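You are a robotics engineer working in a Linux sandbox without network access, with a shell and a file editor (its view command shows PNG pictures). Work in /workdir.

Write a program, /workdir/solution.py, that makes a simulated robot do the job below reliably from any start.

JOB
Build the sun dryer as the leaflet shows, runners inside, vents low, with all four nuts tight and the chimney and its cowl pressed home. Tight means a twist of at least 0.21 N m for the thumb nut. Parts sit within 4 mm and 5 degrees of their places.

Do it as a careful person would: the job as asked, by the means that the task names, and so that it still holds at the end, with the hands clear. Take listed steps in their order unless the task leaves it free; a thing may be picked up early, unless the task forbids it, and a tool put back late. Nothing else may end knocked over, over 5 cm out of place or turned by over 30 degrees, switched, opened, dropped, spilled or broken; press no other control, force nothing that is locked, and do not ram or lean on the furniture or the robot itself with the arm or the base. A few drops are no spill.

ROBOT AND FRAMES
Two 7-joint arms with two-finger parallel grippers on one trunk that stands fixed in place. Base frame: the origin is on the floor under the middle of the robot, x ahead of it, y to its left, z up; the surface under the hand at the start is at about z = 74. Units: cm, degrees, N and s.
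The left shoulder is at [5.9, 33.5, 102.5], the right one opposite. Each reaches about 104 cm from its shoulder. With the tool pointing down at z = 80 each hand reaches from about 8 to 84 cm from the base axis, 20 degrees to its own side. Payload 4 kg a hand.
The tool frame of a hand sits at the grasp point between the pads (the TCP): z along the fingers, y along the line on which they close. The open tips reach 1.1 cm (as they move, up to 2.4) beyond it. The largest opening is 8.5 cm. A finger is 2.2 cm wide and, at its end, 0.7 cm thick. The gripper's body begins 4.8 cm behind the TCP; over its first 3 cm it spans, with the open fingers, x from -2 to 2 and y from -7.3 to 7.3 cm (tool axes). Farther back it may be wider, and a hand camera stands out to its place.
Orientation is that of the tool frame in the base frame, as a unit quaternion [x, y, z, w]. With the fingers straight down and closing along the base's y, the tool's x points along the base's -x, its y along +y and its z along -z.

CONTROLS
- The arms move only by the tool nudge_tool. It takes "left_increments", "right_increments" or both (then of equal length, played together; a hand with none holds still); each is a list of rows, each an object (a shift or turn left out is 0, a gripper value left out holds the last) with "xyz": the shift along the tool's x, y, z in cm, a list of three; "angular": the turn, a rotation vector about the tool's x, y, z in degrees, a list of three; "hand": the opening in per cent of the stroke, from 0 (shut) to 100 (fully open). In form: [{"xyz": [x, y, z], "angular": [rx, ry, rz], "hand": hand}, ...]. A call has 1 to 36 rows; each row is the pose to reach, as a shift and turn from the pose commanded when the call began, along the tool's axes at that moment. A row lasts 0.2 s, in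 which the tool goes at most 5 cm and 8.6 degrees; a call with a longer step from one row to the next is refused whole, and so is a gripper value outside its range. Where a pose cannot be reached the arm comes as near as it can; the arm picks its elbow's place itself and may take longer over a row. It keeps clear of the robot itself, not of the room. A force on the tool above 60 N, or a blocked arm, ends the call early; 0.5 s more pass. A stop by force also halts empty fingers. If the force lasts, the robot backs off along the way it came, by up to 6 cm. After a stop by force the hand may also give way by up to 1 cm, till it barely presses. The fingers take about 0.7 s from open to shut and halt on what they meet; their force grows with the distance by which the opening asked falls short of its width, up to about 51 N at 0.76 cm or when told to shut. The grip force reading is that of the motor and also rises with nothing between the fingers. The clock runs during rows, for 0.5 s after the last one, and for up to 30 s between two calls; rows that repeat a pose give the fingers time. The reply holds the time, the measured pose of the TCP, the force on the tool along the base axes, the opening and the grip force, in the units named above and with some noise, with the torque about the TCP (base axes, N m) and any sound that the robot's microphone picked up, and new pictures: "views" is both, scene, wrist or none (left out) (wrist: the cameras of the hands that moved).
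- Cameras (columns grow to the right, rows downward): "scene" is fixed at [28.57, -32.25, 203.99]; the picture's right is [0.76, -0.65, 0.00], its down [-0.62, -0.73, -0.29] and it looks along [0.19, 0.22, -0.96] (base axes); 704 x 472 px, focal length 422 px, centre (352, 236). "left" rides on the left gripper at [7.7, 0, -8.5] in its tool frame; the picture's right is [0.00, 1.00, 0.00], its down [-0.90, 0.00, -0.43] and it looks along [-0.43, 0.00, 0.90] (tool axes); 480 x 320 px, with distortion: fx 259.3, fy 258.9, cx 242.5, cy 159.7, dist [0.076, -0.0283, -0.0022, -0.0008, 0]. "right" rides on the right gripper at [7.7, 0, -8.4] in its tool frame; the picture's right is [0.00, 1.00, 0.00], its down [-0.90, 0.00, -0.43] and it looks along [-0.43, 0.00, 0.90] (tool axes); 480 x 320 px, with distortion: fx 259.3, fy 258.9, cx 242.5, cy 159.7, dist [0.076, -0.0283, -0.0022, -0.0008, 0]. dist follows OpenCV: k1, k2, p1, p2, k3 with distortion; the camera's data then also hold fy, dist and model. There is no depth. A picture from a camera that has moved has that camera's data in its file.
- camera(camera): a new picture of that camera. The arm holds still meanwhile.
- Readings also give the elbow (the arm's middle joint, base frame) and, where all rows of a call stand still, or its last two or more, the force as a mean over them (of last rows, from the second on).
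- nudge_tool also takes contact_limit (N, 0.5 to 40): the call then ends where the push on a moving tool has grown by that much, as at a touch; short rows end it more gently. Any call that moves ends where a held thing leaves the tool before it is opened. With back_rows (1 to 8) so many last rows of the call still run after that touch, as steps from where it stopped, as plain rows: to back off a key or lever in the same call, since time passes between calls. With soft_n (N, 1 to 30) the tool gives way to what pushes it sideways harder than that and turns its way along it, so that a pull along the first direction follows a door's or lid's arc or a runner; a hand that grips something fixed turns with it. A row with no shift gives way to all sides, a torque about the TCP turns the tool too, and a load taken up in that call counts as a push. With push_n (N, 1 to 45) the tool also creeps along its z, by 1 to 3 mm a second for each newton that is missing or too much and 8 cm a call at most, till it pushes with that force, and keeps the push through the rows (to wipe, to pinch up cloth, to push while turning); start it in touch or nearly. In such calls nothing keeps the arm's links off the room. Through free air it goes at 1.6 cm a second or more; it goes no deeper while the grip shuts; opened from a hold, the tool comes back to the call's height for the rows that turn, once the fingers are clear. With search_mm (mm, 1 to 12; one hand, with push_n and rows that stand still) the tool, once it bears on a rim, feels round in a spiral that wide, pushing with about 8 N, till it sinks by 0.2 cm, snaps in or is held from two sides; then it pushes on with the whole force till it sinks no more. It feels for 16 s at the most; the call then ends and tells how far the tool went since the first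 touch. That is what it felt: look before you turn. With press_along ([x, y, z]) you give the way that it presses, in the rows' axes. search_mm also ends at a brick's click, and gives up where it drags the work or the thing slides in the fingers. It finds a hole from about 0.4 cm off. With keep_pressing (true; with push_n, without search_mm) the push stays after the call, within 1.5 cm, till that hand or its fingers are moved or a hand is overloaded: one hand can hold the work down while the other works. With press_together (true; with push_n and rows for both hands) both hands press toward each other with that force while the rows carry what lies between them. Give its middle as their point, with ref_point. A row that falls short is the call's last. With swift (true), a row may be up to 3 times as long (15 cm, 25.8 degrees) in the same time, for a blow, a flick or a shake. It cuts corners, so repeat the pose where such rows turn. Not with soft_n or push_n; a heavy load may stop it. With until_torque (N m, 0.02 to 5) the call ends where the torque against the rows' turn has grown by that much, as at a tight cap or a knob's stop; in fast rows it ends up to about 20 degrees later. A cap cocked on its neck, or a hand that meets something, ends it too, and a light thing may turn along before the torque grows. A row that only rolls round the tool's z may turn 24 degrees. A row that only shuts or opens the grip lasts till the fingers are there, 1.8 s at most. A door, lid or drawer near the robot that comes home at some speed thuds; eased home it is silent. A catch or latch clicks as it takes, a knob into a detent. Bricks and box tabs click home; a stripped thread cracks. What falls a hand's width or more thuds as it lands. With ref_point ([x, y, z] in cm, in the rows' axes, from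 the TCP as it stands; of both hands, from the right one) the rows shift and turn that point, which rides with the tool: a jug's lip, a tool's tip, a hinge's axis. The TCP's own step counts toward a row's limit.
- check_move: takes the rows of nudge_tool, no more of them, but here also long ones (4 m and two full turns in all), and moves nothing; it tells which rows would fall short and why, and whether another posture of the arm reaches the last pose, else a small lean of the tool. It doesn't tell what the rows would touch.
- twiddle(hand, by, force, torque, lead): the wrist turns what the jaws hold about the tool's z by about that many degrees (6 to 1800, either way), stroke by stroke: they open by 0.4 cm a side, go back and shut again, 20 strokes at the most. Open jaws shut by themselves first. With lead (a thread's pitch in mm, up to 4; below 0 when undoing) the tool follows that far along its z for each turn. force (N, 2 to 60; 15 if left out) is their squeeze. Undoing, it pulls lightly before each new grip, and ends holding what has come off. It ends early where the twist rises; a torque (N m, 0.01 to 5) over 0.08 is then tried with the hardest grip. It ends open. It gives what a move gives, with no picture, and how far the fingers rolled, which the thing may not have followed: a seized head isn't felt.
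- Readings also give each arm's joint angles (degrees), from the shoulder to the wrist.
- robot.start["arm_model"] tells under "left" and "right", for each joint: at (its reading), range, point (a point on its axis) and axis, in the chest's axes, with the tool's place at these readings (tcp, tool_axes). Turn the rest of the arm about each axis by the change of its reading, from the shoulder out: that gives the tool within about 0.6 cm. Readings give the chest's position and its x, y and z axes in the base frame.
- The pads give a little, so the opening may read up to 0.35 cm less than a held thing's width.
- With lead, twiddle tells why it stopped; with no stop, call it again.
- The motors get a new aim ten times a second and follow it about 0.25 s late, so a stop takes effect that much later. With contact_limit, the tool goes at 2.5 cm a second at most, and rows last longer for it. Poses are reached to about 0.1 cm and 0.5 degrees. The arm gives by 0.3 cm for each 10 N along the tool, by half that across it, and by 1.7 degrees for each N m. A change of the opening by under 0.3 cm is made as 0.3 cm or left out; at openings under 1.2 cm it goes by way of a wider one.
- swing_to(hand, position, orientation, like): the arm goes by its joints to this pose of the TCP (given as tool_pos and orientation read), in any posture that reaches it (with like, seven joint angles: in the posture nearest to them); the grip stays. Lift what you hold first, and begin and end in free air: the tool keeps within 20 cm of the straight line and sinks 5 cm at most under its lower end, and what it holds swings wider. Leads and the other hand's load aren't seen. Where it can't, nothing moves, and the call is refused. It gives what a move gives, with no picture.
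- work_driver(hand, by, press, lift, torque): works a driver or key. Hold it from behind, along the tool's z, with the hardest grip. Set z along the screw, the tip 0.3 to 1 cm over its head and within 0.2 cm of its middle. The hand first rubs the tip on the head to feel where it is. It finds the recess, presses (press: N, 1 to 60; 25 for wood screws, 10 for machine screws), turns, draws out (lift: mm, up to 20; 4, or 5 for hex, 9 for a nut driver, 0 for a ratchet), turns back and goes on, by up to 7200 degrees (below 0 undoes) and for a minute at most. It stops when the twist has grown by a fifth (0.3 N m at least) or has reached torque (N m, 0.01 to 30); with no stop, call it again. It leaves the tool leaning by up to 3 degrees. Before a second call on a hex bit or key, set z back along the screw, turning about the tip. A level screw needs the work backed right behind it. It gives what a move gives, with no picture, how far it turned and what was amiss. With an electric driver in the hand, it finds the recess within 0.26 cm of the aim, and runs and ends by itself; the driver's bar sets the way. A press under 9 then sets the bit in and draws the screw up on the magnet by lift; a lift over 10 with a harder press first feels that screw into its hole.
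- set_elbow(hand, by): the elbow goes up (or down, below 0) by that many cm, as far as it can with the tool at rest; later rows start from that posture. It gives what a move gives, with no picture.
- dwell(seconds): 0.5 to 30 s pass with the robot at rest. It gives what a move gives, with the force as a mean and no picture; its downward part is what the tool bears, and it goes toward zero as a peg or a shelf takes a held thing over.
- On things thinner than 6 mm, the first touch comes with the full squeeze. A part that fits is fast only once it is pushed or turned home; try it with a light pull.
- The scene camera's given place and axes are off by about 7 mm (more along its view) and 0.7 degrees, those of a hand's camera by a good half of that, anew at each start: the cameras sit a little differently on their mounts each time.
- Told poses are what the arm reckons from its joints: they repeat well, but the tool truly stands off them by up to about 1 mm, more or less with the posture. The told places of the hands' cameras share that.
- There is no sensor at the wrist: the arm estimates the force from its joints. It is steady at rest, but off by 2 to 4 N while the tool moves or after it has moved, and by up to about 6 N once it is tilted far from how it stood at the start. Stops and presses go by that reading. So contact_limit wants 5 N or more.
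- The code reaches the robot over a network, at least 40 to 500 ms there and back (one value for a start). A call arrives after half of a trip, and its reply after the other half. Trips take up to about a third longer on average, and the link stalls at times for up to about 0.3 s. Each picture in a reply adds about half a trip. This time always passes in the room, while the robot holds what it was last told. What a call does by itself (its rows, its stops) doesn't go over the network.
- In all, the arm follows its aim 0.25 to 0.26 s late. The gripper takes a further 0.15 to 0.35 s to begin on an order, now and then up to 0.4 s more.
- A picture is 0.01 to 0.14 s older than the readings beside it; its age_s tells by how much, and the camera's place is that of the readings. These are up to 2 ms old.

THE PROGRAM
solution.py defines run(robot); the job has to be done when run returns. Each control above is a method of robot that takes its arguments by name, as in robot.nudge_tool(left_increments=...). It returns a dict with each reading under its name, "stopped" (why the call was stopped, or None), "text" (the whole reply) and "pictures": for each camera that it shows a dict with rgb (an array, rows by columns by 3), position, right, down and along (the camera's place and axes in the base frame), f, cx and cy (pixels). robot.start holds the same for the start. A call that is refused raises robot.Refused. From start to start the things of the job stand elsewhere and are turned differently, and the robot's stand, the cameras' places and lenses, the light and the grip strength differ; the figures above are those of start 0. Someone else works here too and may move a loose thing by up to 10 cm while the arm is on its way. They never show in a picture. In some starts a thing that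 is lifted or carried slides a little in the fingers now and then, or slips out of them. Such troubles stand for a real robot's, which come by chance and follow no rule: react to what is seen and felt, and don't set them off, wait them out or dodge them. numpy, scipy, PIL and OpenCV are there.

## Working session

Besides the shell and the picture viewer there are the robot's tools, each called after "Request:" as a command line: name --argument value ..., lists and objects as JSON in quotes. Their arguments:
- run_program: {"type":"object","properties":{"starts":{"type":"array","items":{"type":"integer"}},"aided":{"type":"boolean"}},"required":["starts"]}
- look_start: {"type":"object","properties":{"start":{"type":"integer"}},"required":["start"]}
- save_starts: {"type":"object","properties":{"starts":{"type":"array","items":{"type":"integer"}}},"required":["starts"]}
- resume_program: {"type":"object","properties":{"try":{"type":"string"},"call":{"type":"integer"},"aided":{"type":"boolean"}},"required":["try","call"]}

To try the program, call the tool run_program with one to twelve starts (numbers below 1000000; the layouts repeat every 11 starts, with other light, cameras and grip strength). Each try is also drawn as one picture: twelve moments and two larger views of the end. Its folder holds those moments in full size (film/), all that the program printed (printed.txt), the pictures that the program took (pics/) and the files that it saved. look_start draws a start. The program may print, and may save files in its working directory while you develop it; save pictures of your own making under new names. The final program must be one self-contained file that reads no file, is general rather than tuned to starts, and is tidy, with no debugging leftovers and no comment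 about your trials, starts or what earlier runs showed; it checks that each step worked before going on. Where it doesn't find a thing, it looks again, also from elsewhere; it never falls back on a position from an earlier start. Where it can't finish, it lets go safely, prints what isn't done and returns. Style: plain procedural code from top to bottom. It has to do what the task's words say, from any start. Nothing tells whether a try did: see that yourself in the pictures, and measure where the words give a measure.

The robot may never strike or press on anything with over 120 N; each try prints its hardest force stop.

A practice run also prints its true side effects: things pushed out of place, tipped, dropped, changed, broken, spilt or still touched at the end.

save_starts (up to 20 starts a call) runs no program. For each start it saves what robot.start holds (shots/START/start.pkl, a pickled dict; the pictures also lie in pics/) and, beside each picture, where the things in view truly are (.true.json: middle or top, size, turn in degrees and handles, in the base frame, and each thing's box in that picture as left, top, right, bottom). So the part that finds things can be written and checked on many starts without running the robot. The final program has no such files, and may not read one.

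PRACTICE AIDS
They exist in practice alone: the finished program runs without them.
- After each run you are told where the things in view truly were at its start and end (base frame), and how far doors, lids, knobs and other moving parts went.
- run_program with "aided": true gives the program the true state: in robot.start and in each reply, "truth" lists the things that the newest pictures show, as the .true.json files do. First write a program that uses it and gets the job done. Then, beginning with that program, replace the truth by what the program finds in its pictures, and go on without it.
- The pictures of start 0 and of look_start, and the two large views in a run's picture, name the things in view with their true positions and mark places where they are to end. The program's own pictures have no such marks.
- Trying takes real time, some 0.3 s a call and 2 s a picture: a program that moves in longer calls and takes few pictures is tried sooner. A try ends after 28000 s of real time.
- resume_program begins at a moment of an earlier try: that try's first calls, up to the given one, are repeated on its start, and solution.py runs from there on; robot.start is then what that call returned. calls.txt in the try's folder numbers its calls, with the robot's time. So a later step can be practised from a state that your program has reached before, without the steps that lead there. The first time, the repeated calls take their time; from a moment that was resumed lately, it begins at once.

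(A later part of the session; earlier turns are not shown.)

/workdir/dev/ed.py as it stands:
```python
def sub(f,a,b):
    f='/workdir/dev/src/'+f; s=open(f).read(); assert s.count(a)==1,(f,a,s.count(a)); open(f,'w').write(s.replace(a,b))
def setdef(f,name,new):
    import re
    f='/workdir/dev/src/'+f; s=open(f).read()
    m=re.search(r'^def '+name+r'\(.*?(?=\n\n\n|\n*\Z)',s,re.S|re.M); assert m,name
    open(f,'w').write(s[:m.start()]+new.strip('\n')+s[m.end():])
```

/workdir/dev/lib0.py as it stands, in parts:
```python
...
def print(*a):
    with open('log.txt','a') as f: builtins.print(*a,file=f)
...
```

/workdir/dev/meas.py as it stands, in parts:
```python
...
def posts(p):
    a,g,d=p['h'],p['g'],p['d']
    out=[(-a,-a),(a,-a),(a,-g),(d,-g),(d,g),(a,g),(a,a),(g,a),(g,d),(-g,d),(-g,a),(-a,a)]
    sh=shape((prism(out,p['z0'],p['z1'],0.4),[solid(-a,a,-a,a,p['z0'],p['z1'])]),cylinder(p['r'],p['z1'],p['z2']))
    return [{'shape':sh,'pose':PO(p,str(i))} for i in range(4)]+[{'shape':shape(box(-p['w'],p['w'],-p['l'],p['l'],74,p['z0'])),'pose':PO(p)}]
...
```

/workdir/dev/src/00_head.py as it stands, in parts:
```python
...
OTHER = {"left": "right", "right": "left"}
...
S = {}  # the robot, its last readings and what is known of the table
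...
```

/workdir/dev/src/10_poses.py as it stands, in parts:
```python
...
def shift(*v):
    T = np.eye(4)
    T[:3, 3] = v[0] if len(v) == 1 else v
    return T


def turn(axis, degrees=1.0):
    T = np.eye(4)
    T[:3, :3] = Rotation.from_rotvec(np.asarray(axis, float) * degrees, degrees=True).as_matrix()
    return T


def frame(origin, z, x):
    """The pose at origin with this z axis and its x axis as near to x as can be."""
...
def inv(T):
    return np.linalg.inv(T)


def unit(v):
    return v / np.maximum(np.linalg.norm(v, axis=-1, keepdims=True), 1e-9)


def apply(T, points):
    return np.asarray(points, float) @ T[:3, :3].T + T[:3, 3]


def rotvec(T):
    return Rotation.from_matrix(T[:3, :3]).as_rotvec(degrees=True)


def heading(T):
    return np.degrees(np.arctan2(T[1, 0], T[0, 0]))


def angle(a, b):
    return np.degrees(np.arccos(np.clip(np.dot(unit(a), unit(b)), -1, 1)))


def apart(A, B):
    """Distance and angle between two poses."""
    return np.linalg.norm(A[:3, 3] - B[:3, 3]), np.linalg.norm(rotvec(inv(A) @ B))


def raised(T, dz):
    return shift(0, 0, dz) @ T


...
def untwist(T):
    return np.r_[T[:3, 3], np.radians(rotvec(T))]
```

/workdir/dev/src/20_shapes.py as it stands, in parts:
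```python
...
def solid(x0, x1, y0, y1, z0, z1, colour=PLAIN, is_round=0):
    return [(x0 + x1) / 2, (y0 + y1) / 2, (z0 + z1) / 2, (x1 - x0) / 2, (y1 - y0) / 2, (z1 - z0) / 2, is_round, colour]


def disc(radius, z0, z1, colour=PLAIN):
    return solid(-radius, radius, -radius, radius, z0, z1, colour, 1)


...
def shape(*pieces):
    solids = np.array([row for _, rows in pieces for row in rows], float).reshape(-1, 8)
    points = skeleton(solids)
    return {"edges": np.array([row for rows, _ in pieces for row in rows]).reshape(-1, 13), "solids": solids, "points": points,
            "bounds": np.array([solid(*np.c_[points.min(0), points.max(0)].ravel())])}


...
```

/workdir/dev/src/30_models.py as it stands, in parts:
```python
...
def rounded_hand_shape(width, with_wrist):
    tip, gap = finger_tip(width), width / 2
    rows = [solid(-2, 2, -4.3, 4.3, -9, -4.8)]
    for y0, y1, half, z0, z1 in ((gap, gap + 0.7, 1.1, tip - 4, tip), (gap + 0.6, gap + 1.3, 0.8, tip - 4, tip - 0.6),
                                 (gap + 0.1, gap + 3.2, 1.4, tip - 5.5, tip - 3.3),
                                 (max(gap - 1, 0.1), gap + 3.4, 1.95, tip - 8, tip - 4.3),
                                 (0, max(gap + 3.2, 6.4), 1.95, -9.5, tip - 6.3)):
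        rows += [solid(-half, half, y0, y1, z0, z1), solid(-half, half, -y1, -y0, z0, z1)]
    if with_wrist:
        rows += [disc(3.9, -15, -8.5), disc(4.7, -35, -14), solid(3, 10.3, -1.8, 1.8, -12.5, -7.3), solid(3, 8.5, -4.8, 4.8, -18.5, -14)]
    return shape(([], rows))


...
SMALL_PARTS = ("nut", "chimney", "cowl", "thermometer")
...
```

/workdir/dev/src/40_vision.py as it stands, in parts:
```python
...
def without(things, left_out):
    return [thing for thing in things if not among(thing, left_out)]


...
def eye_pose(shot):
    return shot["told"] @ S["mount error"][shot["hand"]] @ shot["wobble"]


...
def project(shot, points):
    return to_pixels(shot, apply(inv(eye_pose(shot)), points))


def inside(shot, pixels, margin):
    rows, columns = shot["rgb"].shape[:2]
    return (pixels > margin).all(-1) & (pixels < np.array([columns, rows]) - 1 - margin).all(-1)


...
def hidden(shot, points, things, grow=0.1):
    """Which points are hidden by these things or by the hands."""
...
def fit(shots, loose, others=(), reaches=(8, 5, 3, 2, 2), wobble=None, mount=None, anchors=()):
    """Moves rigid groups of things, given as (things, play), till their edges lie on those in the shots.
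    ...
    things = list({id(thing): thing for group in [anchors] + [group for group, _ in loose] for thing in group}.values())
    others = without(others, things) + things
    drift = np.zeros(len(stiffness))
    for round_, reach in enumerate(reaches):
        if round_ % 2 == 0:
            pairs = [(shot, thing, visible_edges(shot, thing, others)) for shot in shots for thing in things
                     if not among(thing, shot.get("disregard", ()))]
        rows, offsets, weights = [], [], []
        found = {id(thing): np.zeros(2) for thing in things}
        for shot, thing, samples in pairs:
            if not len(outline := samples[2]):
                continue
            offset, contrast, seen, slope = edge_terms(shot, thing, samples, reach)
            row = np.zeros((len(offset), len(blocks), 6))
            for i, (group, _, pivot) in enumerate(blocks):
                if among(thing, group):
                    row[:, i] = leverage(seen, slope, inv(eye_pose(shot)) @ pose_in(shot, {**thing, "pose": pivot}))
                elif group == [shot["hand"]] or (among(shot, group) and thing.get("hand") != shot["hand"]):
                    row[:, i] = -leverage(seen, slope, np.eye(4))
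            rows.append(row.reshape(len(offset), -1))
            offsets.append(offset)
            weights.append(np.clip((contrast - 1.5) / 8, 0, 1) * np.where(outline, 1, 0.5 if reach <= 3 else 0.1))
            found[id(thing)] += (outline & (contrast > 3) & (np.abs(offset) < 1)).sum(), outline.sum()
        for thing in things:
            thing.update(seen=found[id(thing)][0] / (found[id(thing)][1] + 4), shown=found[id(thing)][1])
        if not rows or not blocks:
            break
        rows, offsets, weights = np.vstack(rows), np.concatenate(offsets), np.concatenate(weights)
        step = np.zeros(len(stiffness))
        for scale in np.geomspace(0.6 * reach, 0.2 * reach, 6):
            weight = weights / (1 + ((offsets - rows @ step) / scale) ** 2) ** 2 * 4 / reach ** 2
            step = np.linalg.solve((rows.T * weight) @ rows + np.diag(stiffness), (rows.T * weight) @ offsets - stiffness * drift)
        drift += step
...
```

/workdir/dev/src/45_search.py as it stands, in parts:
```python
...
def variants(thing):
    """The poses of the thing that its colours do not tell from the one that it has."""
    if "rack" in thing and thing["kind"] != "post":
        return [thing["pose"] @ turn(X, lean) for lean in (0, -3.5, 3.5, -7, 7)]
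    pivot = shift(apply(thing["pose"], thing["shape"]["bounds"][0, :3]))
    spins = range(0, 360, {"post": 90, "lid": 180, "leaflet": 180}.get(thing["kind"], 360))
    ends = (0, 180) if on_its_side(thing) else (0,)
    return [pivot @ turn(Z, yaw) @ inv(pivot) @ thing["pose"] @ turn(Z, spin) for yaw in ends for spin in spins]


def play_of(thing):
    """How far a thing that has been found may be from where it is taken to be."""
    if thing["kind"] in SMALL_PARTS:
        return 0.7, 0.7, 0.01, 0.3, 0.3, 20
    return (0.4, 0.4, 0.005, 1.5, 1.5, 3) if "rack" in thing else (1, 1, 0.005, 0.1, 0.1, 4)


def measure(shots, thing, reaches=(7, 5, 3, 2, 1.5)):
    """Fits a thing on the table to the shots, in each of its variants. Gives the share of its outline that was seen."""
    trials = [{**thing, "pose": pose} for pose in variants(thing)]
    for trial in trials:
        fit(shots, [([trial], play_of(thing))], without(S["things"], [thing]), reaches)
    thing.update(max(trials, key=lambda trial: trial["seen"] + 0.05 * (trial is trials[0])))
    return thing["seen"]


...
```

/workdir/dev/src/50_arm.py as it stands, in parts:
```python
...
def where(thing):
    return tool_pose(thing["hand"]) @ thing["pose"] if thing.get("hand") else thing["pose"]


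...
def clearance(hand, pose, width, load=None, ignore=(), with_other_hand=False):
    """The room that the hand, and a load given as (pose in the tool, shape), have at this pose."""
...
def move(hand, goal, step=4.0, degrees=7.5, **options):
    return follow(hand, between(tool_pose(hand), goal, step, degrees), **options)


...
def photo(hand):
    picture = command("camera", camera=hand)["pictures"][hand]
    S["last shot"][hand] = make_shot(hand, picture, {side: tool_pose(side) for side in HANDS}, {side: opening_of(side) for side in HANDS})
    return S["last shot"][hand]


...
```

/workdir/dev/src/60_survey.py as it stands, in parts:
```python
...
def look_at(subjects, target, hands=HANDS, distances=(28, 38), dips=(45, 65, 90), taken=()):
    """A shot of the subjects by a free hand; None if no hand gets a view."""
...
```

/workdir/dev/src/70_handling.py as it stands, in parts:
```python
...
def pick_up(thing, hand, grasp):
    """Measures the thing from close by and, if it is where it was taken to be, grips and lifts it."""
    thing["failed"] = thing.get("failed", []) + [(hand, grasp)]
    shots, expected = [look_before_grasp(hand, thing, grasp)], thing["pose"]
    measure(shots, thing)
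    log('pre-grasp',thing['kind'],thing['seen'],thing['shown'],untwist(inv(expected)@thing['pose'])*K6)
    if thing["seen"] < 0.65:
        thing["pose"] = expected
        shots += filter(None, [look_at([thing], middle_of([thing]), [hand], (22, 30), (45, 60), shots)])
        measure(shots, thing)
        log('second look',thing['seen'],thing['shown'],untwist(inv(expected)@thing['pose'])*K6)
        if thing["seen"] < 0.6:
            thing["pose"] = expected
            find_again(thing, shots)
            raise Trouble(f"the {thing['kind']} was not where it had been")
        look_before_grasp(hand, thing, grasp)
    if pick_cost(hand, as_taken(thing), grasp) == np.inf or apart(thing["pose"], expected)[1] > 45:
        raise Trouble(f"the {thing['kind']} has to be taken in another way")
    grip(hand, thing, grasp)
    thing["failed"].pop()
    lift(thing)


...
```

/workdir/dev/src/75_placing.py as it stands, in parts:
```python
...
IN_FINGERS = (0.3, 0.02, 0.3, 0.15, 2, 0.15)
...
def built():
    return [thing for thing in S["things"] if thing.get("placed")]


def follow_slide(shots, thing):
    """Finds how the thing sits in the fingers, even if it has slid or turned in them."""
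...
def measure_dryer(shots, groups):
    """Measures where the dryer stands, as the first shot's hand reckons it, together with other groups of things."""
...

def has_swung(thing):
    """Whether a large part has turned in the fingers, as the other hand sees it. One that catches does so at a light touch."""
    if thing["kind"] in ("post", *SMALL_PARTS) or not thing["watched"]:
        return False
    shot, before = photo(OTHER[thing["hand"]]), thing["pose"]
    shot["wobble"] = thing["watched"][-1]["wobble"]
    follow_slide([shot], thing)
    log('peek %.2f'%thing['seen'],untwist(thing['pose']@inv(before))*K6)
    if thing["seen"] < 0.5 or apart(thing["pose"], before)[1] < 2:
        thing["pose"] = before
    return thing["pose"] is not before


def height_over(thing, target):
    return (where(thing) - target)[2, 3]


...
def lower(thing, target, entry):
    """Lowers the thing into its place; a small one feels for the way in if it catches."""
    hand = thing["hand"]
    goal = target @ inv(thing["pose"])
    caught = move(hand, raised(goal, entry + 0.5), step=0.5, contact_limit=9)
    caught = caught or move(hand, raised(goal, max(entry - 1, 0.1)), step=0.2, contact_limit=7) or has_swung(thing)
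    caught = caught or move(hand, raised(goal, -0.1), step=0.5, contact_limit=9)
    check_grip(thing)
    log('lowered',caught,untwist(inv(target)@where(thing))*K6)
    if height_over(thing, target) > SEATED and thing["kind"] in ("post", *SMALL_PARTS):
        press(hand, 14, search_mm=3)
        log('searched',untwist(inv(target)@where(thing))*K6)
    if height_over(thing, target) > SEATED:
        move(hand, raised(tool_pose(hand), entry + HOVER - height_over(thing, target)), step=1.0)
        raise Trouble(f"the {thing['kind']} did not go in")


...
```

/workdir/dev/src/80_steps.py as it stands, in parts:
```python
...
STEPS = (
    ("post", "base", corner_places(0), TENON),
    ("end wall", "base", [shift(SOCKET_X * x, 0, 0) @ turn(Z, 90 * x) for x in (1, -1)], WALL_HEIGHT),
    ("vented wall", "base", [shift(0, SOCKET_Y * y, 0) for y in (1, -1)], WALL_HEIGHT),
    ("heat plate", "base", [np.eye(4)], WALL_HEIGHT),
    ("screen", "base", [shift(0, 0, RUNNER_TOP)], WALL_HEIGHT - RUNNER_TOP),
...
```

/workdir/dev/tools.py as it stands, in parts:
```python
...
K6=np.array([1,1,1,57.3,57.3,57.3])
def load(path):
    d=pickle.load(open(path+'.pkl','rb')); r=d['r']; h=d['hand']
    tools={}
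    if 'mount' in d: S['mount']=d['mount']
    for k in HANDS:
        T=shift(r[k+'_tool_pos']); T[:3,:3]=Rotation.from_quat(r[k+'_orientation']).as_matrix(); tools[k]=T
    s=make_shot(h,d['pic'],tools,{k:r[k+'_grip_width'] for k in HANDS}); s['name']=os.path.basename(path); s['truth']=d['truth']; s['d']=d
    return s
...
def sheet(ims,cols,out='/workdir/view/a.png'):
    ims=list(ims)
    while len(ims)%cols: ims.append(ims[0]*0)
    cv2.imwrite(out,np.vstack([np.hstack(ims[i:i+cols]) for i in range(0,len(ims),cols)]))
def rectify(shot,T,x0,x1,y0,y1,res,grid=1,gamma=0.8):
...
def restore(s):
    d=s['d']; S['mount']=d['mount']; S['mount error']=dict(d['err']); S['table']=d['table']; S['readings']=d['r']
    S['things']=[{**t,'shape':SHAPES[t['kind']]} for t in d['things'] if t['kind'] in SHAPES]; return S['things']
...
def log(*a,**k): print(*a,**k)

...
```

View /workdir/view/a.png

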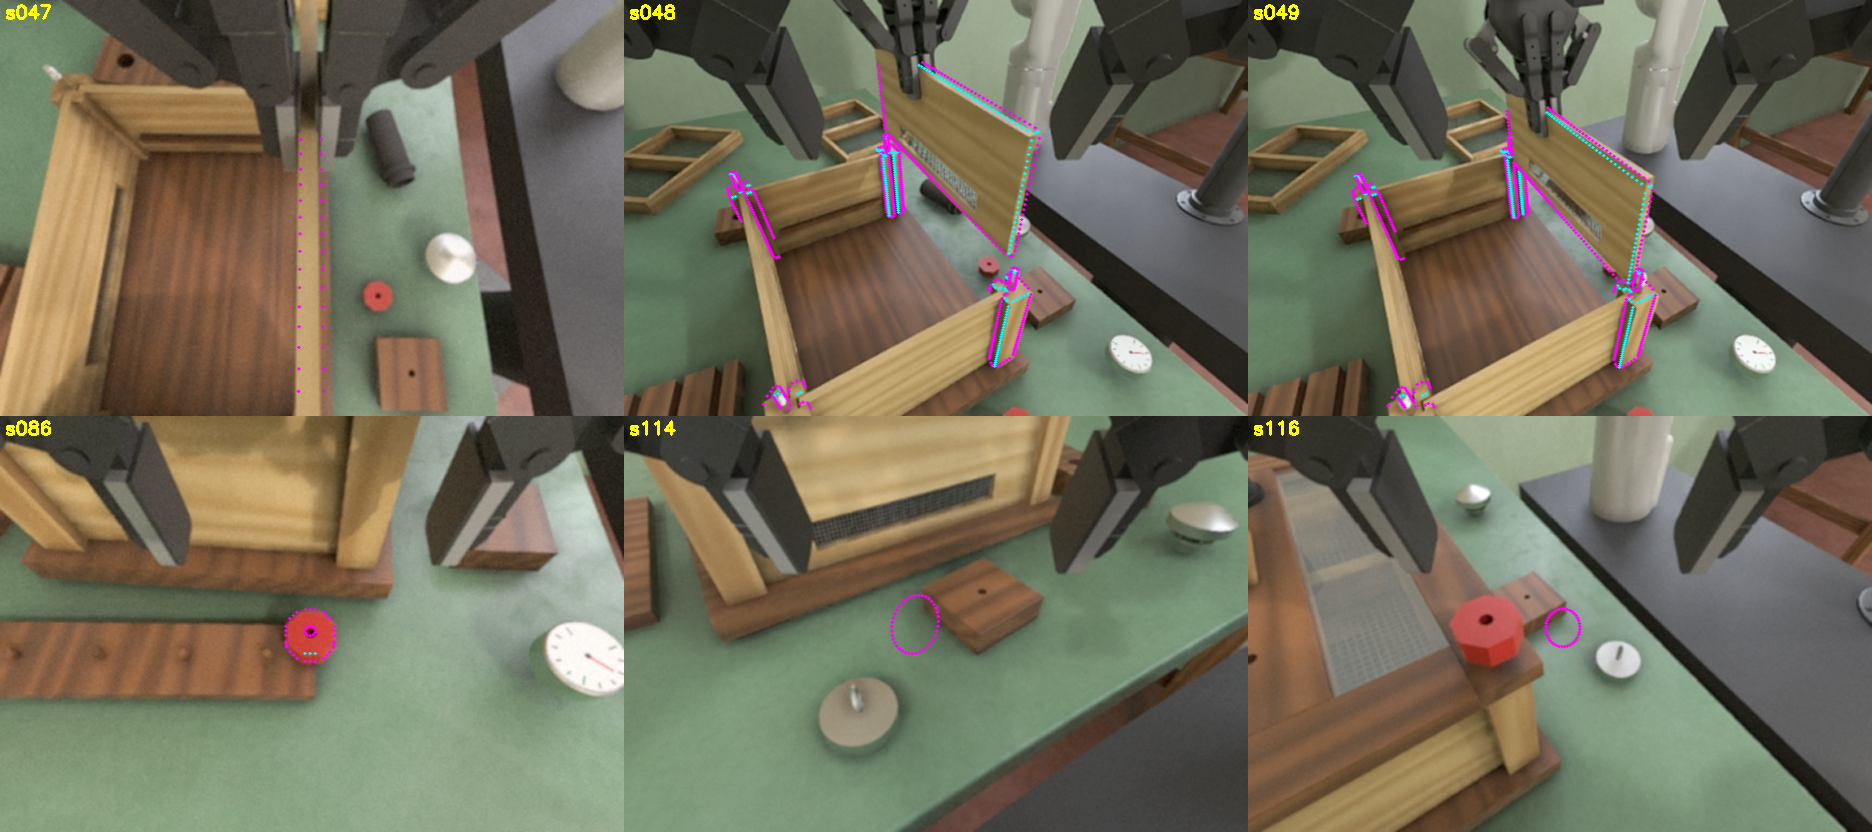

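```bash
cd /workdir; cat > dev/t.py <<'E'
exec(open('/workdir/dev/tools.py').read())
for n,p in((86,[44.03,10.07,80.21]),(87,[44.05,9.91,80.22]),(88,[43.53,9.96,80.23]),(89,[43.61,9.94,80.23])):
    s=load(f'/workdir/runs/021_start18/s{n:03d}'); th=restore(s); T=s['tools'][s['hand']].copy(); T[:3,3]=p
    lid=[t for t in th if t['kind']=='lid'][0]
    e=apply(inv(T)@lid['pose'],[(-15,y,1.2) for y in np.linspace(-10.8,10.8,200)]); i=np.linalg.norm(e[:,:2],axis=1).argmin(); print(heading(T),e[i],np.linalg.norm(e[i,:2]),clearance(s['hand'],T,4.2))
best=[]
for f in sorted(glob.glob('/workdir/runs/0[012]*/*.pkl')):
    try: s=load(f[:-4])
    except Exception: continue
    o=s['tools'][OTHER[s['hand']]]; P=apply(o,[(0,0,-8),(0,0,-16),(0,0,-2)]); px=project(s,P)
    if inside(s,px,15).all() and not hidden(s,P+8*unit(eye_pose(s)[:3,3]-P),[]).any(): best.append((round(np.linalg.norm(P[0]-eye_pose(s)[:3,3])),round(angle(P[0]-eye_pose(s)[:3,3],o[:3,2])),f[14:-4],round(angle(P[0]-eye_pose(s)[:3,3],o[:3,0]))))
print(sorted(best)[:14])
ims=[]
for d,a,n,_ in [b for b in sorted(best) if 55<b[1]<125][:4]:
    s=load('/workdir/runs/'+n); o=s['tools'][OTHER[s['hand']]]
    sight=apply(o,(0,0,-10))-eye_pose(s)[:3,3]; T=frame(o[:3,3],np.cross(np.cross(o[:3,2],sight),o[:3,2])*-1,np.cross(o[:3,2],sight)*-1)
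    if T[:3,1]@o[:3,2]>0: T=T@turn(Z,180)
    ims.append(rectify(s,T,-11,11,-2,24,20))
sheet(ims,4)
E
python3 dev/t.py
```

```text
93.72637196296836 [-4.377 -0.281 -8.273] 4.386451319517031 0.5388507289808897
93.81014683770313 [-4.191 -0.343 -8.274] 4.205071070026954 0.38454997662675755
93.48619792964509 [-4.238 -0.321 -8.264] 4.24985182620327 0.4322242731334091
93.72703762192334 [-4.184 -0.296 -8.282] 4.194886394195019 0.373014466825483
[(33, 139, '020_start15/s109', 122), (35, 80, '021_start18/s072', 31), (37, 103, '017_start1/s069', 106), (37, 103, '018_start1/s085', 106), (74, 110, '019_start11/s081', 20)]
```

View /workdir/view/a.png

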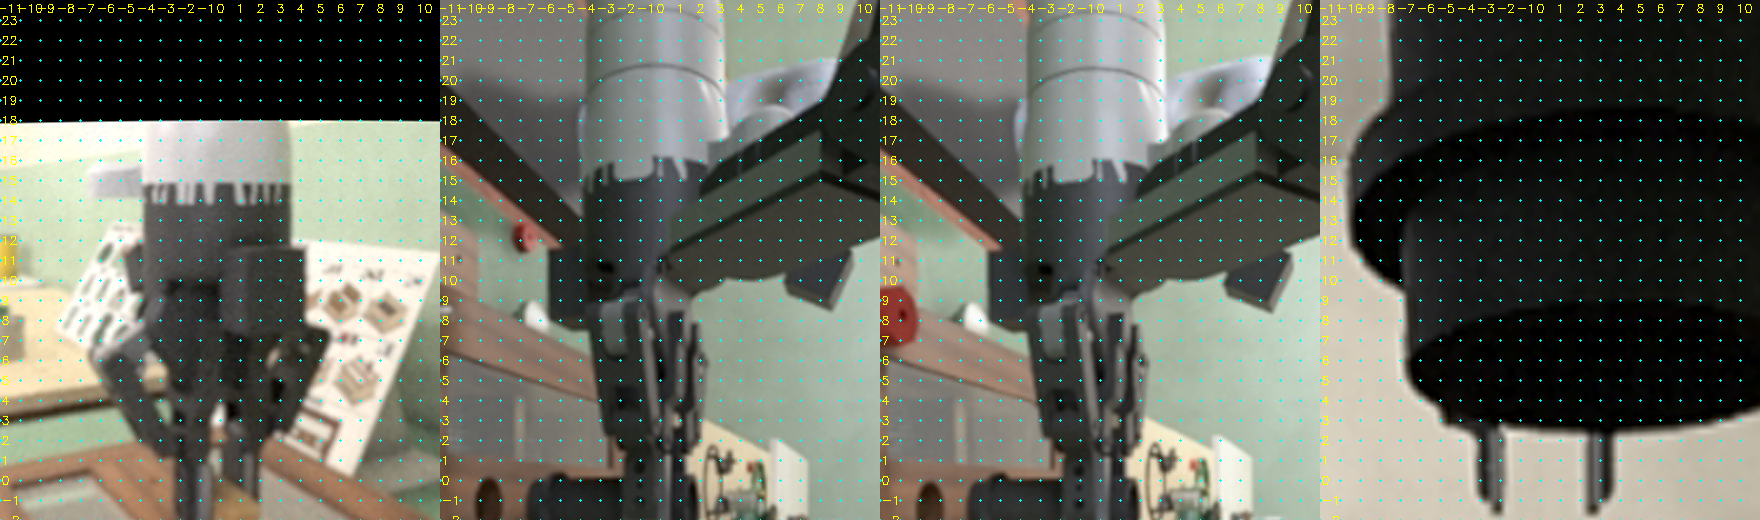

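```bash
cd /workdir; python3 - <<'E'
exec(open('/workdir/dev/ed.py').read())
sub('30_models.py','''        rows += [disc(3.9, -15, -8.5), disc(4.7, -35, -14), solid(3, 10.3, -1.8, 1.8, -12.5, -7.3), solid(3, 8.5, -4.8, 4.8, -18.5, -14)]''',
'''        rows += [disc(3.9, -15, -8.5), disc(4.7, -35, -14), solid(-6.1, -3, -1.8, 1.8, -12.5, -8),
                 solid(3, 10.3, -1.8, 1.8, -12.5, -7.3), solid(3, 8.5, -4.8, 4.8, -18.5, -14)]''')
sub('40_vision.py','found = {id(thing): np.zeros(2) for thing in things}','found = {id(thing): np.zeros(3) for thing in things}')
sub('40_vision.py','''            found[id(thing)] += (outline & (contrast > 3) & (np.abs(offset) < 1)).sum(), outline.sum()
        for thing in things:
            thing.update(seen=found[id(thing)][0] / (found[id(thing)][1] + 4), shown=found[id(thing)][1])''',
'''            contrast = contrast * (np.abs(offset) < 1)
            found[id(thing)] += (outline & (contrast > 3)).sum(), outline.sum(), np.clip(contrast / 4 - 1, -0.6, 1).sum()
        for thing, (matched, shown, support) in zip(things, found.values()):
            thing.update(seen=matched / (shown + 4), shown=shown, support=support)''')
E
cat > dev/t.py <<'E'
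exec(open('/workdir/dev/tools.py').read())
import re
def pregrasps(kinds):
    for f in sorted(glob.glob('/workdir/runs/0[12][019]*/log.txt')):
        if f.split('/')[3][:3] not in('019','020','021'): continue
        for n,k in re.findall(r'photo \w+ (s\d+)\npre-grasp (\D+) ',open(f).read()):
            if k in kinds: yield f[:-7]+n,k
for p,k in pregrasps(sys.argv[1].split(',')):
    s=load(p); th=restore(s); tp=s['tools'][s['hand']][:3,3]
    t=min([t for t in th if t['kind']==k and not t.get('placed')],key=lambda t:np.linalg.norm(apply(t['pose'],(0,0,9 if k=='post' or 'wall' in k else 2))[:2]-tp[:2]))
    if k=='post' or 'wall' in k: t['rack']=1
    tr=[{**t,'pose':q} for q in variants(t)]
    for x in tr: fit([s],[([x],play_of(t))],without(th,[t]),(7,5,3,2,1.5))
    print(p[14:],' '.join('%.2f/%3.0f'%(x['seen'],x['support'])+('/%.1f/%.1f'%(untwist(inv(tr[0]['pose'])@x['pose'])[1],rotvec(inv(tr[0]['pose'])@x['pose'])[0]) if 'wall' in k else '') for x in tr))
E
python3 dev/t.py post,lid,chimney | cut -c1-90 | paste - - | column -t | cut -c1-230
```

```text
bash: column: command not found
```

```bash
cd /workdir; python3 dev/t.py post,lid,chimney | sed 's/_start/_/; s/\/s0*/:/; s/0\.//g' | paste - - - | cut -c1-200
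```

```text
019_11:15 94/101 91/ 91 92/ 51 95/ 60	019_11:19 92/108 88/ 95 86/ 64 91/ 76	019_11:23 91/105 90/ 97 92/ 64 91/ 67
019_11:27 94/144 91/ 89 89/ 80 93/137	019_11:60 96/393 88/337	019_11:80 93/106 63/ 44
019_13:15 91/103 89/ 94 88/ 55 92/ 65	019_14:15 97/137 95/128 90/ 75 92/ 84	019_15:15 95/127 95/118 92/ 69 93/ 78
019_15:19 92/ 99 90/ 91 84/ 41 88/ 51	020_13:15 91/110 91/104 93/ 64 94/ 71	020_13:19 91/ 92 88/ 82 86/ 35 90/ 46
020_13:23 94/127 93/117 89/ 65 91/ 74	020_13:27 91/142 94/ 95 89/ 84 89/132	020_14:15 92/101 91/ 94 90/ 62 92/ 70
020_14:19 96/134 96/128 94/ 81 96/ 89	020_14:23 92/ 96 68/ 69 67/ 63 92/ 90	020_14:27 97/129 92/ 94 88/ 85 93/120
020_14:77 97/421 90/369	020_14:97 89/ 95 55/ 20	020_15:15 94/126 92/114 94/ 71 96/ 81
020_15:19 96/128 94/118 95/ 76 96/ 85	020_15:23 90/ 95 58/ 59 57/ 50 86/ 85	020_15:27 98/160 94/102 91/ 93 95/151
020_15:73 92/348 85/299	020_15:107 86/ 65 51/  2	020_16:15 93/ 79 88/ 66 88/ 44 93/ 53
020_16:19 86/ 86 85/ 75 85/ 56 87/ 67	020_16:23 93/ 97 93/ 90 92/ 59 94/ 67	020_16:27 90/114 91/ 82 87/ 72 88/108
021_17:15 95/103 93/ 94 91/ 44 94/ 53	021_17:18 93/121 89/109 83/ 56 87/ 67	021_17:22 94/ 99 93/ 93 88/ 55 92/ 65
021_17:26 96/138 93/128 88/ 70 93/ 80	021_17:30 66/ 47 76/ 90 76/ 86 65/ 43 89/ 68 92/102 89/ 95 88/ 69	021_18:15 85/ 92 83/ 85 76/ 45 80/ 54
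021_18:19 91/ 95 88/ 86 81/ 34 85/ 44	021_18:23 91/ 97 88/ 86 83/ 33 84/ 43	021_18:27 92/138 88/ 89 87/ 81 91/131
021_18:69 91/346 82/292	021_18:94 88/ 85 60/ 26	021_19:15 86/ 77 83/ 68 84/ 50 88/ 60
021_19:19 83/ 87 81/ 75 88/ 64 92/ 77	021_19:20 94/ 76 93/110 89/ 98 89/ 63	021_19:24 83/ 72 80/ 60 81/ 34 86/ 48
021_19:28 86/ 88 58/ 53 56/ 43 82/ 78	021_20:15 90/ 94 88/ 83 79/ 33 85/ 44	021_20:19 90/ 90 88/ 81 80/ 30 82/ 38
021_20:23 93/110 90/ 99 84/ 40 89/ 50	021_20:27 91/ 79 64/ 52 59/ 39 86/ 69	021_20:77 90/337 82/285
021_20:98 90/ 60 59/ 12	021_20:99 79/ 76 53/ 33	021_20:108 86/ 43 54/  1
021_21:14 88/ 88 84/ 75 76/ 34 80/ 45	021_21:18 95/131 90/ 73 86/ 63 93/122	021_21:22 94/122 92/113 85/ 56 90/ 66
021_21:26 94/142 91/ 86 88/ 77 92/132	021_21:67 97/417 90/368	021_21:88 93/ 91 63/ 32
021_21:89 01/-70 00/-73	021_21:92 91/108 56/ 29	
```

```bash
cd /workdir; python3 dev/t.py 'end wall,vented wall' | sed 's/_start/_/; s/\/s0*/:/; s/ 0\./ /g; s/\/ */\//g' | cut -c1-200 | awk '{s=$2; split($2,a,"/"); f=0; for(i=3;i<=NF;i++){split($i,b,"/"); if((b[3]-a[3])^2>0.02||(b[4]-a[4])^2>2) {if(b[1]>a[1]-12||b[2]>a[2]-12) f=1}} if(f) print; else n++} END{print n" clear"}'
```

```text
020_13:39 39/0/0.0/-0.0 00/-27/-0.1/-3.1 61/32/-0.2/3.8 36/1/-0.1/-6.6 48/7/-0.6/6.9
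020_13:45 37/-13/0.0/0.0 36/-6/0.1/-3.8 95/79/-0.5/1.1 17/-18/0.1/-7.2 19/-17/-0.4/4.9
020_14:39 54/3/-0.0/-0.0 43/0/0.0/-3.6 95/80/-0.2/3.4 50/14/0.4/-7.3 95/81/-0.2/3.6
020_14:43 53/11/-0.0/0.0 40/6/-0.2/-3.0 50/20/-0.0/3.1 57/21/0.2/-7.5 44/-2/-0.4/4.6
020_15:36 71/40/0.0/0.0 30/-14/0.6/0.4 63/52/0.4/5.5 36/-3/0.7/-4.0 84/93/0.7/10.5
020_16:35 45/17/-0.0/0.0 94/66/-0.2/-3.3 47/23/-0.0/1.0 51/14/-0.1/-8.1 33/-10/-0.2/7.2
020_16:39 68/42/0.0/0.0 24/-16/0.0/-3.6 91/42/0.4/2.3 20/-24/-0.2/-6.9 57/11/0.2/7.7
020_16:44 46/5/0.0/-0.0 49/13/0.2/-4.0 32/-8/0.4/2.2 68/24/-0.0/-6.7 27/-31/0.2/6.9
020_16:45 26/-17/0.0/0.0 50/11/-0.2/-2.9 44/7/-0.0/3.7 25/-13/-0.0/-6.8 12/-32/0.1/6.9
021_18:36 37/1/0.0/0.0 94/66/-0.4/-4.5 34/-3/0.1/2.7 42/7/0.4/-6.7 50/27/0.5/8.2
021_18:41 41/8/0.0/0.0 17/-20/0.0/-3.5 92/44/0.3/2.7 34/-3/0.4/-7.1 47/8/0.0/7.6
021_20:36 46/20/0.0/0.0 94/67/-0.4/-5.5 27/-14/0.1/1.1 34/-4/0.1/-9.8 22/-32/-0.6/4.1
021_20:44 46/14/0.0/0.0 50/21/-0.4/-2.3 62/22/0.3/2.6 12/-37/0.0/-6.9 46/-5/0.0/8.8
021_21:35 62/54/-0.0/-0.0 93/53/-0.4/-5.2 33/-4/-0.7/2.0 39/4/-0.4/-9.9 64/45/-0.4/6.0
021_21:40 54/27/-0.0/0.0 44/10/-0.4/-2.4 17/-17/0.0/3.4 22/-15/-0.0/-7.5 48/11/0.1/8.8
21 clear
```

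```bash
cd /workdir; python3 - <<'E'
exec(open('/workdir/dev/ed.py').read())
sub('45_search.py','''key=lambda trial: trial["seen"] + 0.05 * (trial is trials[0])))''','''key=lambda trial: trial["support"] + 40 * trial["seen"] + 3 * (trial is trials[0])))''')
sub('45_search.py','''[thing["pose"] @ turn(X, lean) for lean in (0, -3.5, 3.5, -7, 7)]''','''[thing["pose"] @ shift(0, y, 0) @ turn(X, lean) for y in (0, -0.5, 0.5) for lean in (0, -3.5, 3.5, -7, 7)]''')
sub('70_handling.py','''    if thing["seen"] < 0.65:
        thing["pose"] = expected
        shots''','''    if thing["seen"] < (0.8 if "wall" in thing["kind"] else 0.65):
        thing["pose"] = expected
        shots''')
E
cat > dev/t.py <<'E'
exec(open('/workdir/dev/tools.py').read())
import re
for f in sorted(glob.glob('/workdir/runs/0[12][019]*/log.txt')):
    run=f.split('/')[3]
    if run[:3] not in('020','021') or run=='021_start19': continue
    txt=open(f).read()
    for a,b,rest in re.findall(r'photo \w+ (s\d+)\n(?:#.*look_at.*\n)*#\d+ photo \w+ (s\d+)\nin hand.*\n((?:.*\n){1,9}?lowered \w+)',txt):
        s1,s2=load(f[:-7]+a),load(f[:-7]+b); th=restore(s2); t=[x for x in th if x.get('hand')][0]
        if 'wall' not in t['kind'] or (run=='020_start13' and a>'s046'): continue
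        base=th[0]; follow_slide([s1,s2],t); measure_dryer([s1,s2],[([t],IN_FINGERS)])
        W=where(t); posts=sorted([p for p in built() if p['kind']=='post'],key=lambda p:np.linalg.norm(p['pose'][:2,3]-W[:2,3]))[:2]
        place=min([base['pose']@p for p in STEPS[1][2]+STEPS[2][2]],key=lambda p:apart(p,W)[0])
        posts.sort(key=lambda p:(inv(place)@p['pose'])[0,3]); h=(9.2 if t['kind']=='end wall' else 13.2)
        tops=lambda:np.array([apply(inv(place)@p['pose'],(0,0,11))[:2]-(x,0) for p,x in zip(posts,(-h,h))]).ravel().round(2)
        o=tops(); p0=t['pose']
        fit([s1,s2],[([p],(0.03,0.03,0.01,0.7,0.7,1)) for p in posts]+[([t],IN_FINGERS)],S['things'],(3,2,1.5,1.5),(0.1,0.1,0.1,0.2,0.2,0.2),anchors=built())
        print(run[4:],a,t['kind'][:4],o,tops(),[int(p['shown']) for p in posts],rest.split()[-1],'%.2f'%t['seen'])
E
python3 dev/t.py
```

```text
start13 s032 end  [ 0.06  0.03  0.08 -0.02] [ 0.03 -0.04  0.12 -0.01] [103, 133] None 0.95
start13 s036 end  [ 0.03 -0.05 -0.01 -0.05] [-0.03  0.01 -0.02 -0.  ] [128, 155] None 0.80
start13 s042 vent [ 0.03 -0.06  0.05 -0.01] [ 0.01 -0.03  0.04  0.06] [104, 33] None 0.89
start13 s046 vent [-0.02 -0.08  0.05  0.03] [-0.   -0.05  0.05 -0.06] [104, 34] stopped 0.89
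start14 s032 end  [ 0.02 -0.   -0.    0.07] [ 0.03 -0.02  0.01  0.06] [144, 131] None 0.96
start14 s036 end  [ 0.04  0.06 -0.    0.06] [ 0.09  0.01 -0.05  0.04] [143, 149] None 0.74
start14 s040 vent [-0.   -0.02 -0.06 -0.  ] [ 0.04  0.03 -0.06 -0.03] [100, 123] None 0.94
start14 s046 vent [ 0.07  0.   -0.06  0.04] [ 0.12  0.04 -0.03  0.08] [102, 65] None 0.93
start15 s032 end  [-0.   -0.02  0.01  0.04] [-0.02  0.02 -0.06  0.04] [128, 159] None 0.80
start15 s037 end  [0.09 0.01 0.06 0.01] [ 0.03 -0.07  0.1   0.05] [103, 142] None 0.92
start15 s041 vent [ 0.01 -0.09 -0.04  0.01] [ 0.1  -0.01 -0.02 -0.08] [100, 124] None 0.92
start15 s045 vent [ 0.01 -0.06  0.02 -0.  ] [ 0.08 -0.05 -0.05 -0.1 ] [115, 126] None 0.88
start16 s032 end  [ 0.02 -0.01 -0.01  0.13] [-0.02  0.02 -0.01  0.04] [128, 150] None 0.80
start16 s036 end  [ 0.08 -0.02  0.04 -0.03] [ 0.09 -0.08  0.09 -0.01] [88, 106] None 0.93
start16 s040 vent [-0.03 -0.04  0.01  0.02] [-0.   -0.12  0.03 -0.07] [112, 128] None 0.89
start18 s032 end  [ 0.04 -0.04  0.04  0.01] [ 0.04 -0.06  0.05 -0.  ] [103, 133] None 0.77
start18 s037 end  [ 0.02  0.02 -0.02  0.1 ] [ 0.   -0.   -0.02  0.07] [128, 153] None 0.80
start18 s042 vent [-0.04 -0.04 -0.1  -0.02] [-0.04 -0.04 -0.13  0.01] [128, 120] None 0.93
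start18 s047 vent [ 0.01 -0.04 -0.02  0.02] [ 0.01 -0.05 -0.03  0.01] [103, 122] stopped 0.78
start18 s050 vent [ 0.01 -0.04 -0.02  0.02] [ 0.01 -0.12 -0.01  0.02] [104, 121] None 0.65
start20 s032 end  [-0.03  0.01  0.02 -0.01] [-0.03  0.03  0.03 -0.06] [104, 129] None 0.96
start20 s037 end  [ 0.02  0.06 -0.02  0.03] [ 0.06  0.06 -0.01  0.02] [154, 132] stopped 0.90
start20 s040 end  [ 0.02  0.06 -0.02  0.03] [-0.01  0.03  0.01  0.02] [127, 153] None 0.81
start20 s047 vent [ 0.01  0.03 -0.03 -0.02] [ 0.05  0.01 -0.   -0.  ] [89, 125] None 0.94
start20 s054 vent [-0.01 -0.02 -0.06  0.02] [ 0.09 -0.07 -0.05  0.04] [100, 123] None 0.93
start21 s031 end  [-0.04  0.04 -0.03  0.06] [-0.01  0.03 -0.08  0.02] [128, 155] None 0.82
start21 s036 end  [-0.01 -0.01  0.01 -0.01] [-0.04 -0.04  0.03 -0.06] [129, 103] None 0.89
start21 s043 vent [-0.01 -0.01 -0.04 -0.04] [-0.01 -0.01 -0.04  0.01] [102, 121] None 0.79
start21 s048 vent [-0.01  0.01 -0.06 -0.03] [ 0.03 -0.01 -0.06 -0.03] [99, 121] None 0.92
```

```bash
cd /workdir
python3 - <<'E'
exec(open('/workdir/dev/ed.py').read())
setdef('75_placing.py','has_swung','''
def has_swung(thing):
    """Whether a large part has caught and turned in the fingers, as the other hand sees it. It will then keep off that end."""
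    if thing["kind"] in ("post", *SMALL_PARTS) or not thing["watched"]:
        return False
    shot, before, upright = photo(OTHER[thing["hand"]]), thing["pose"], where(thing)[:3, 2]
    shot["wobble"] = thing["watched"][-1]["wobble"]
    follow_slide([shot], thing)
    log('peek %.2f'%thing['seen'],untwist(thing['pose']@inv(before))*K6)
    if thing["seen"] < 0.5 or apart(thing["pose"], before)[1] < 1.4:
        thing["pose"] = before
        return False
    thing["aside"] = shift(0.1 * unit((where(thing)[:3, 2] - upright) * [1, 1, 0])) @ thing.get("aside", np.eye(4))
    return True
''')
sub('75_placing.py','''    goal = target @ inv(thing["pose"])
    caught =''','''    goal = thing.get("aside", np.eye(4)) @ target @ inv(thing["pose"])
    caught =''')
sub('75_placing.py','max(entry - 1, 0.1)','max(entry - 1.3, 0.1)')
sub('75_placing.py','''    caught = caught or move(hand, raised(goal, -0.1), step=0.5, contact_limit=9)
''','''    if not caught and move(hand, raised(goal, -0.1), step=0.5, contact_limit=9) and height_over(thing, target) > 1:
        move(hand, raised(goal, -0.1), step=0.3, contact_limit=7)
''')
E
cat > dev/t.py <<'E'
exec(open('/workdir/dev/tools.py').read())
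import re
ims=[]
# side views of thermometer / cowl in the hand, and the vent
for run in('021_start18','021_start21','019_start11'):
    txt=open(f'/workdir/runs/{run}/log.txt').read()
    for b in re.findall(r'photo \w+ (s\d+)\nin hand',txt)[-2:]:
        s=load(f'/workdir/runs/{run}/{b}'); th=restore(s); t=[x for x in th if x.get('hand')][0]; follow_slide([s],t); W=where(t)
        sight=eye_pose(s)[:3,3]-W[:3,3]; up=W[:3,2]; T=frame(W[:3,3],sight-up*(sight@up),np.cross(up,sight)); print(t['kind'],angle(sight,up))
        ims.append(rectify(s,T,-3.5,3.5,-1,5,45))
s=load('/workdir/runs/020_start13/s051'); th=restore(s); t=[x for x in th if x.get('hand')][0]; follow_slide([s],t)
a=rectify(s,where(t)@turn(X,90),-13,13,-1,12,36)
top=np.vstack([np.hstack(ims[0::2]),np.hstack(ims[1::2])]); a=cv2.resize(a,(top.shape[1],a.shape[0]))
cv2.imwrite('/workdir/view/a.png',np.vstack([top,a]))
E
python3 dev/t.py
```

```text
thermometer 62.37987903269272
cowl 66.31378727905526
thermometer 66.21975088752242
cowl 70.58413071763174
thermometer 66.26918861078225
cowl 51.02749405557568
```

View /workdir/view/a.png

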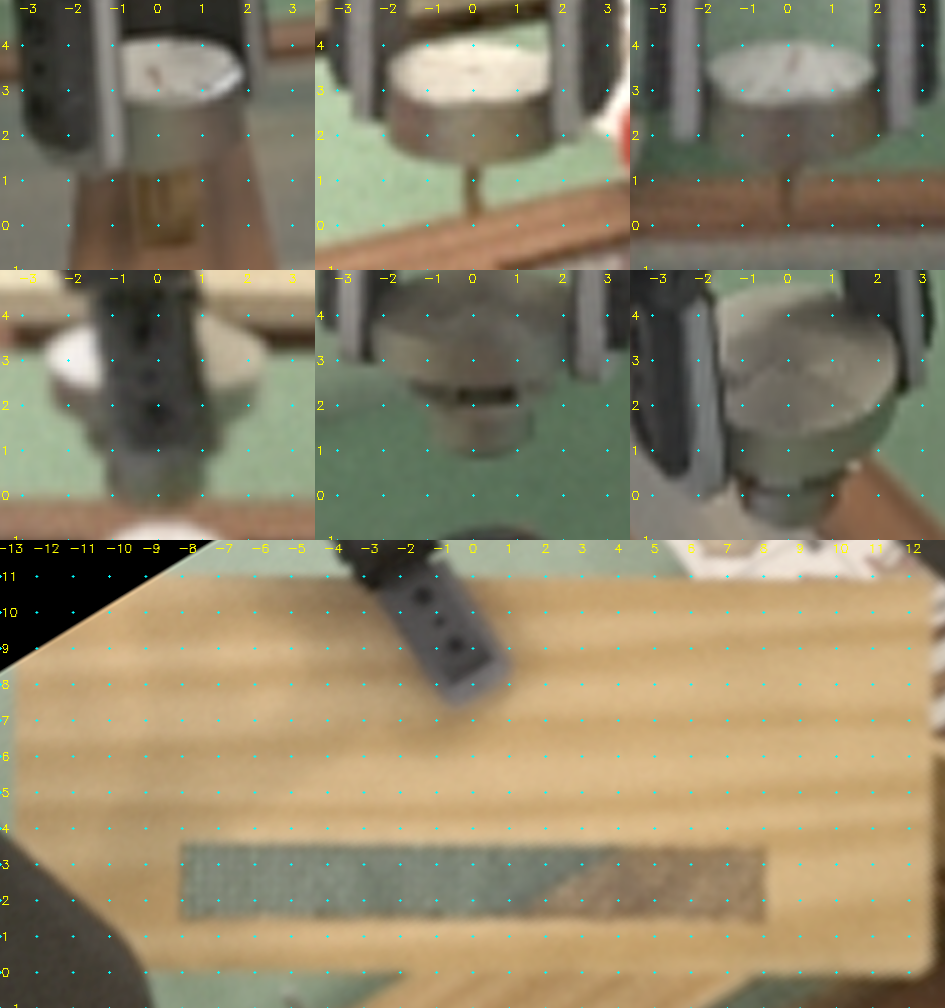

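```bash
cd /workdir; for r in 021_start18 021_start21 019_start11 020_start14 020_start15; do grep -E '^(in hand|lowered|placed|searched|pre-grasp)' runs/$r/log.txt | tail -4 | cut -c1-110 | tr -s ' '; done; cat > dev/t.py <<'E'
exec(open('/workdir/dev/tools.py').read())
c=[]
for f in sorted(glob.glob('/workdir/runs/0[12]*/s*.pkl')):
    if f.split('/')[3][:3] not in('018','019','020','021'): continue
    s=load(f[:-4]); th=restore(s)
    for t in th:
        if t['kind']=='cowl' and not t.get('hand'):
            P=apply(t['pose'],[(0,0,2)]); sight=eye_pose(s)[:3,3]-P[0]
            if inside(s,project(s,P),30).all() and not hidden(s,P+3*unit(sight),without(th,[t])).any(): c.append((np.linalg.norm(sight)*(1+(90-angle(sight,Z))/25),f[:-4],t['pose'],sight))
ims=[]; seen={}
for _,f,W,sight in sorted(c,key=lambda x:x[0]):
    r=f.split('/')[3]; seen[r]=seen.get(r,0)+1
    if seen[r]>2 or len(ims)==12: continue
    s=load(f); restore(s); T=frame(W[:3,3],sight*[1,1,0],np.cross(Z,sight)); print(f[14:],round(angle(sight,Z)),round(np.linalg.norm(sight)),end='; ')
    ims.append(rectify(s,T,-3.5,3.5,-1.5,5,45))
sheet(ims,4)
E
python3 dev/t.py
```

```text
pre-grasp cowl 0.9090909090909091 40.0 [-0.01 -0.07 -0. -0.03 -0.02 0. ]
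in hand 2 0.90 46.0 [-0.09 -0.02 0.19 0.02 -0.15 0. ] host 0.81 all 0.72 [-0.14 -0.08 0.03 -0.07 -0.05 0
lowered stopped in row 2 (left hand): the force on the tool changed by as much as was asked; the commanded pos
placed 0.91 40.0 [-0. -0.02 -0.11 -0.01 -0.02 0.17]
pre-grasp cowl 0.8863636363636364 40.0 [ 0.04 -0.09 -0. -0.02 -0.02 -0. ]
in hand 2 0.70 57.0 [-0.03 -0.01 0.1 0. -0.22 0. ] host 0.87 all 0.73 [ 0.08 -0.01 0.02 -0.07 -0.04 0
lowered None [-0.03 -0.04 -0.02 -0.32 -0.08 -0.42]
placed 0.91 40.0 [ 0.02 -0.07 -0.01 0.06 0.06 -0.42]
pre-grasp cowl 0.9090909090909091 40.0 [-0.01 -0.08 -0. -0.03 0. 0.11]
in hand 2 0.88 54.0 [-0.07 -0.02 -0.01 0.01 -0.22 -0. ] host 0.85 all 0.76 [-0.01 -0.09 -0.04 0.01 -0.03 0
lowered None [ 0.02 -0.04 -0.04 -0. 0.1 -0.02]
placed 0.91 40.0 [ 0.04 -0.02 0. 0.11 -0.01 -0.02]
in hand 2 0.90 57.0 [-0.09 -0.02 0.12 0.02 -0.44 0. ] host 0.79 all 0.81 [-0.03 0.05 0.01 0.02 -0.02 0
lowered stopped in row 6 (left hand): the force on the tool changed by as much as was asked; the commanded pos
searched [ 0.16 -0.18 -0.02 0.12 0.16 -0.62]
placed 0.91 40.0 [ 0.1 -0.08 0.01 -0.01 0.08 -0.62]
pre-grasp cowl 0.9090909090909091 40.0 [-0.06 -0.17 -0. -0.03 -0. 0.02]
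in hand 2 0.90 54.0 [-0.15 0.01 0.17 -0.01 0.12 -0. ] host 0.85 all 0.80 [ 0.04 0.14 0.03 0.12 -0.01 0
lowered stopped in row 2 (left hand): the force on the tool changed by as much as was asked; the commanded pos
placed 0.91 40.0 [-0.02 -0.01 -0.12 -0.17 -0.06 0.01]
021_start18/s094 71 28; 021_start21/s103 35 17; 021_start20/s112 78 39; 021_start20/s113 78 40; 021_start21/s100 31 18; 020_start14/s108 18 16; 018_start1/s097 25 18; 019_start11/s091 19 17; 018_start1/s067 45 24; 021_start18/s082 11 17; 021_start17/s030 53 28; 020_start14/s101 23 19; 
```

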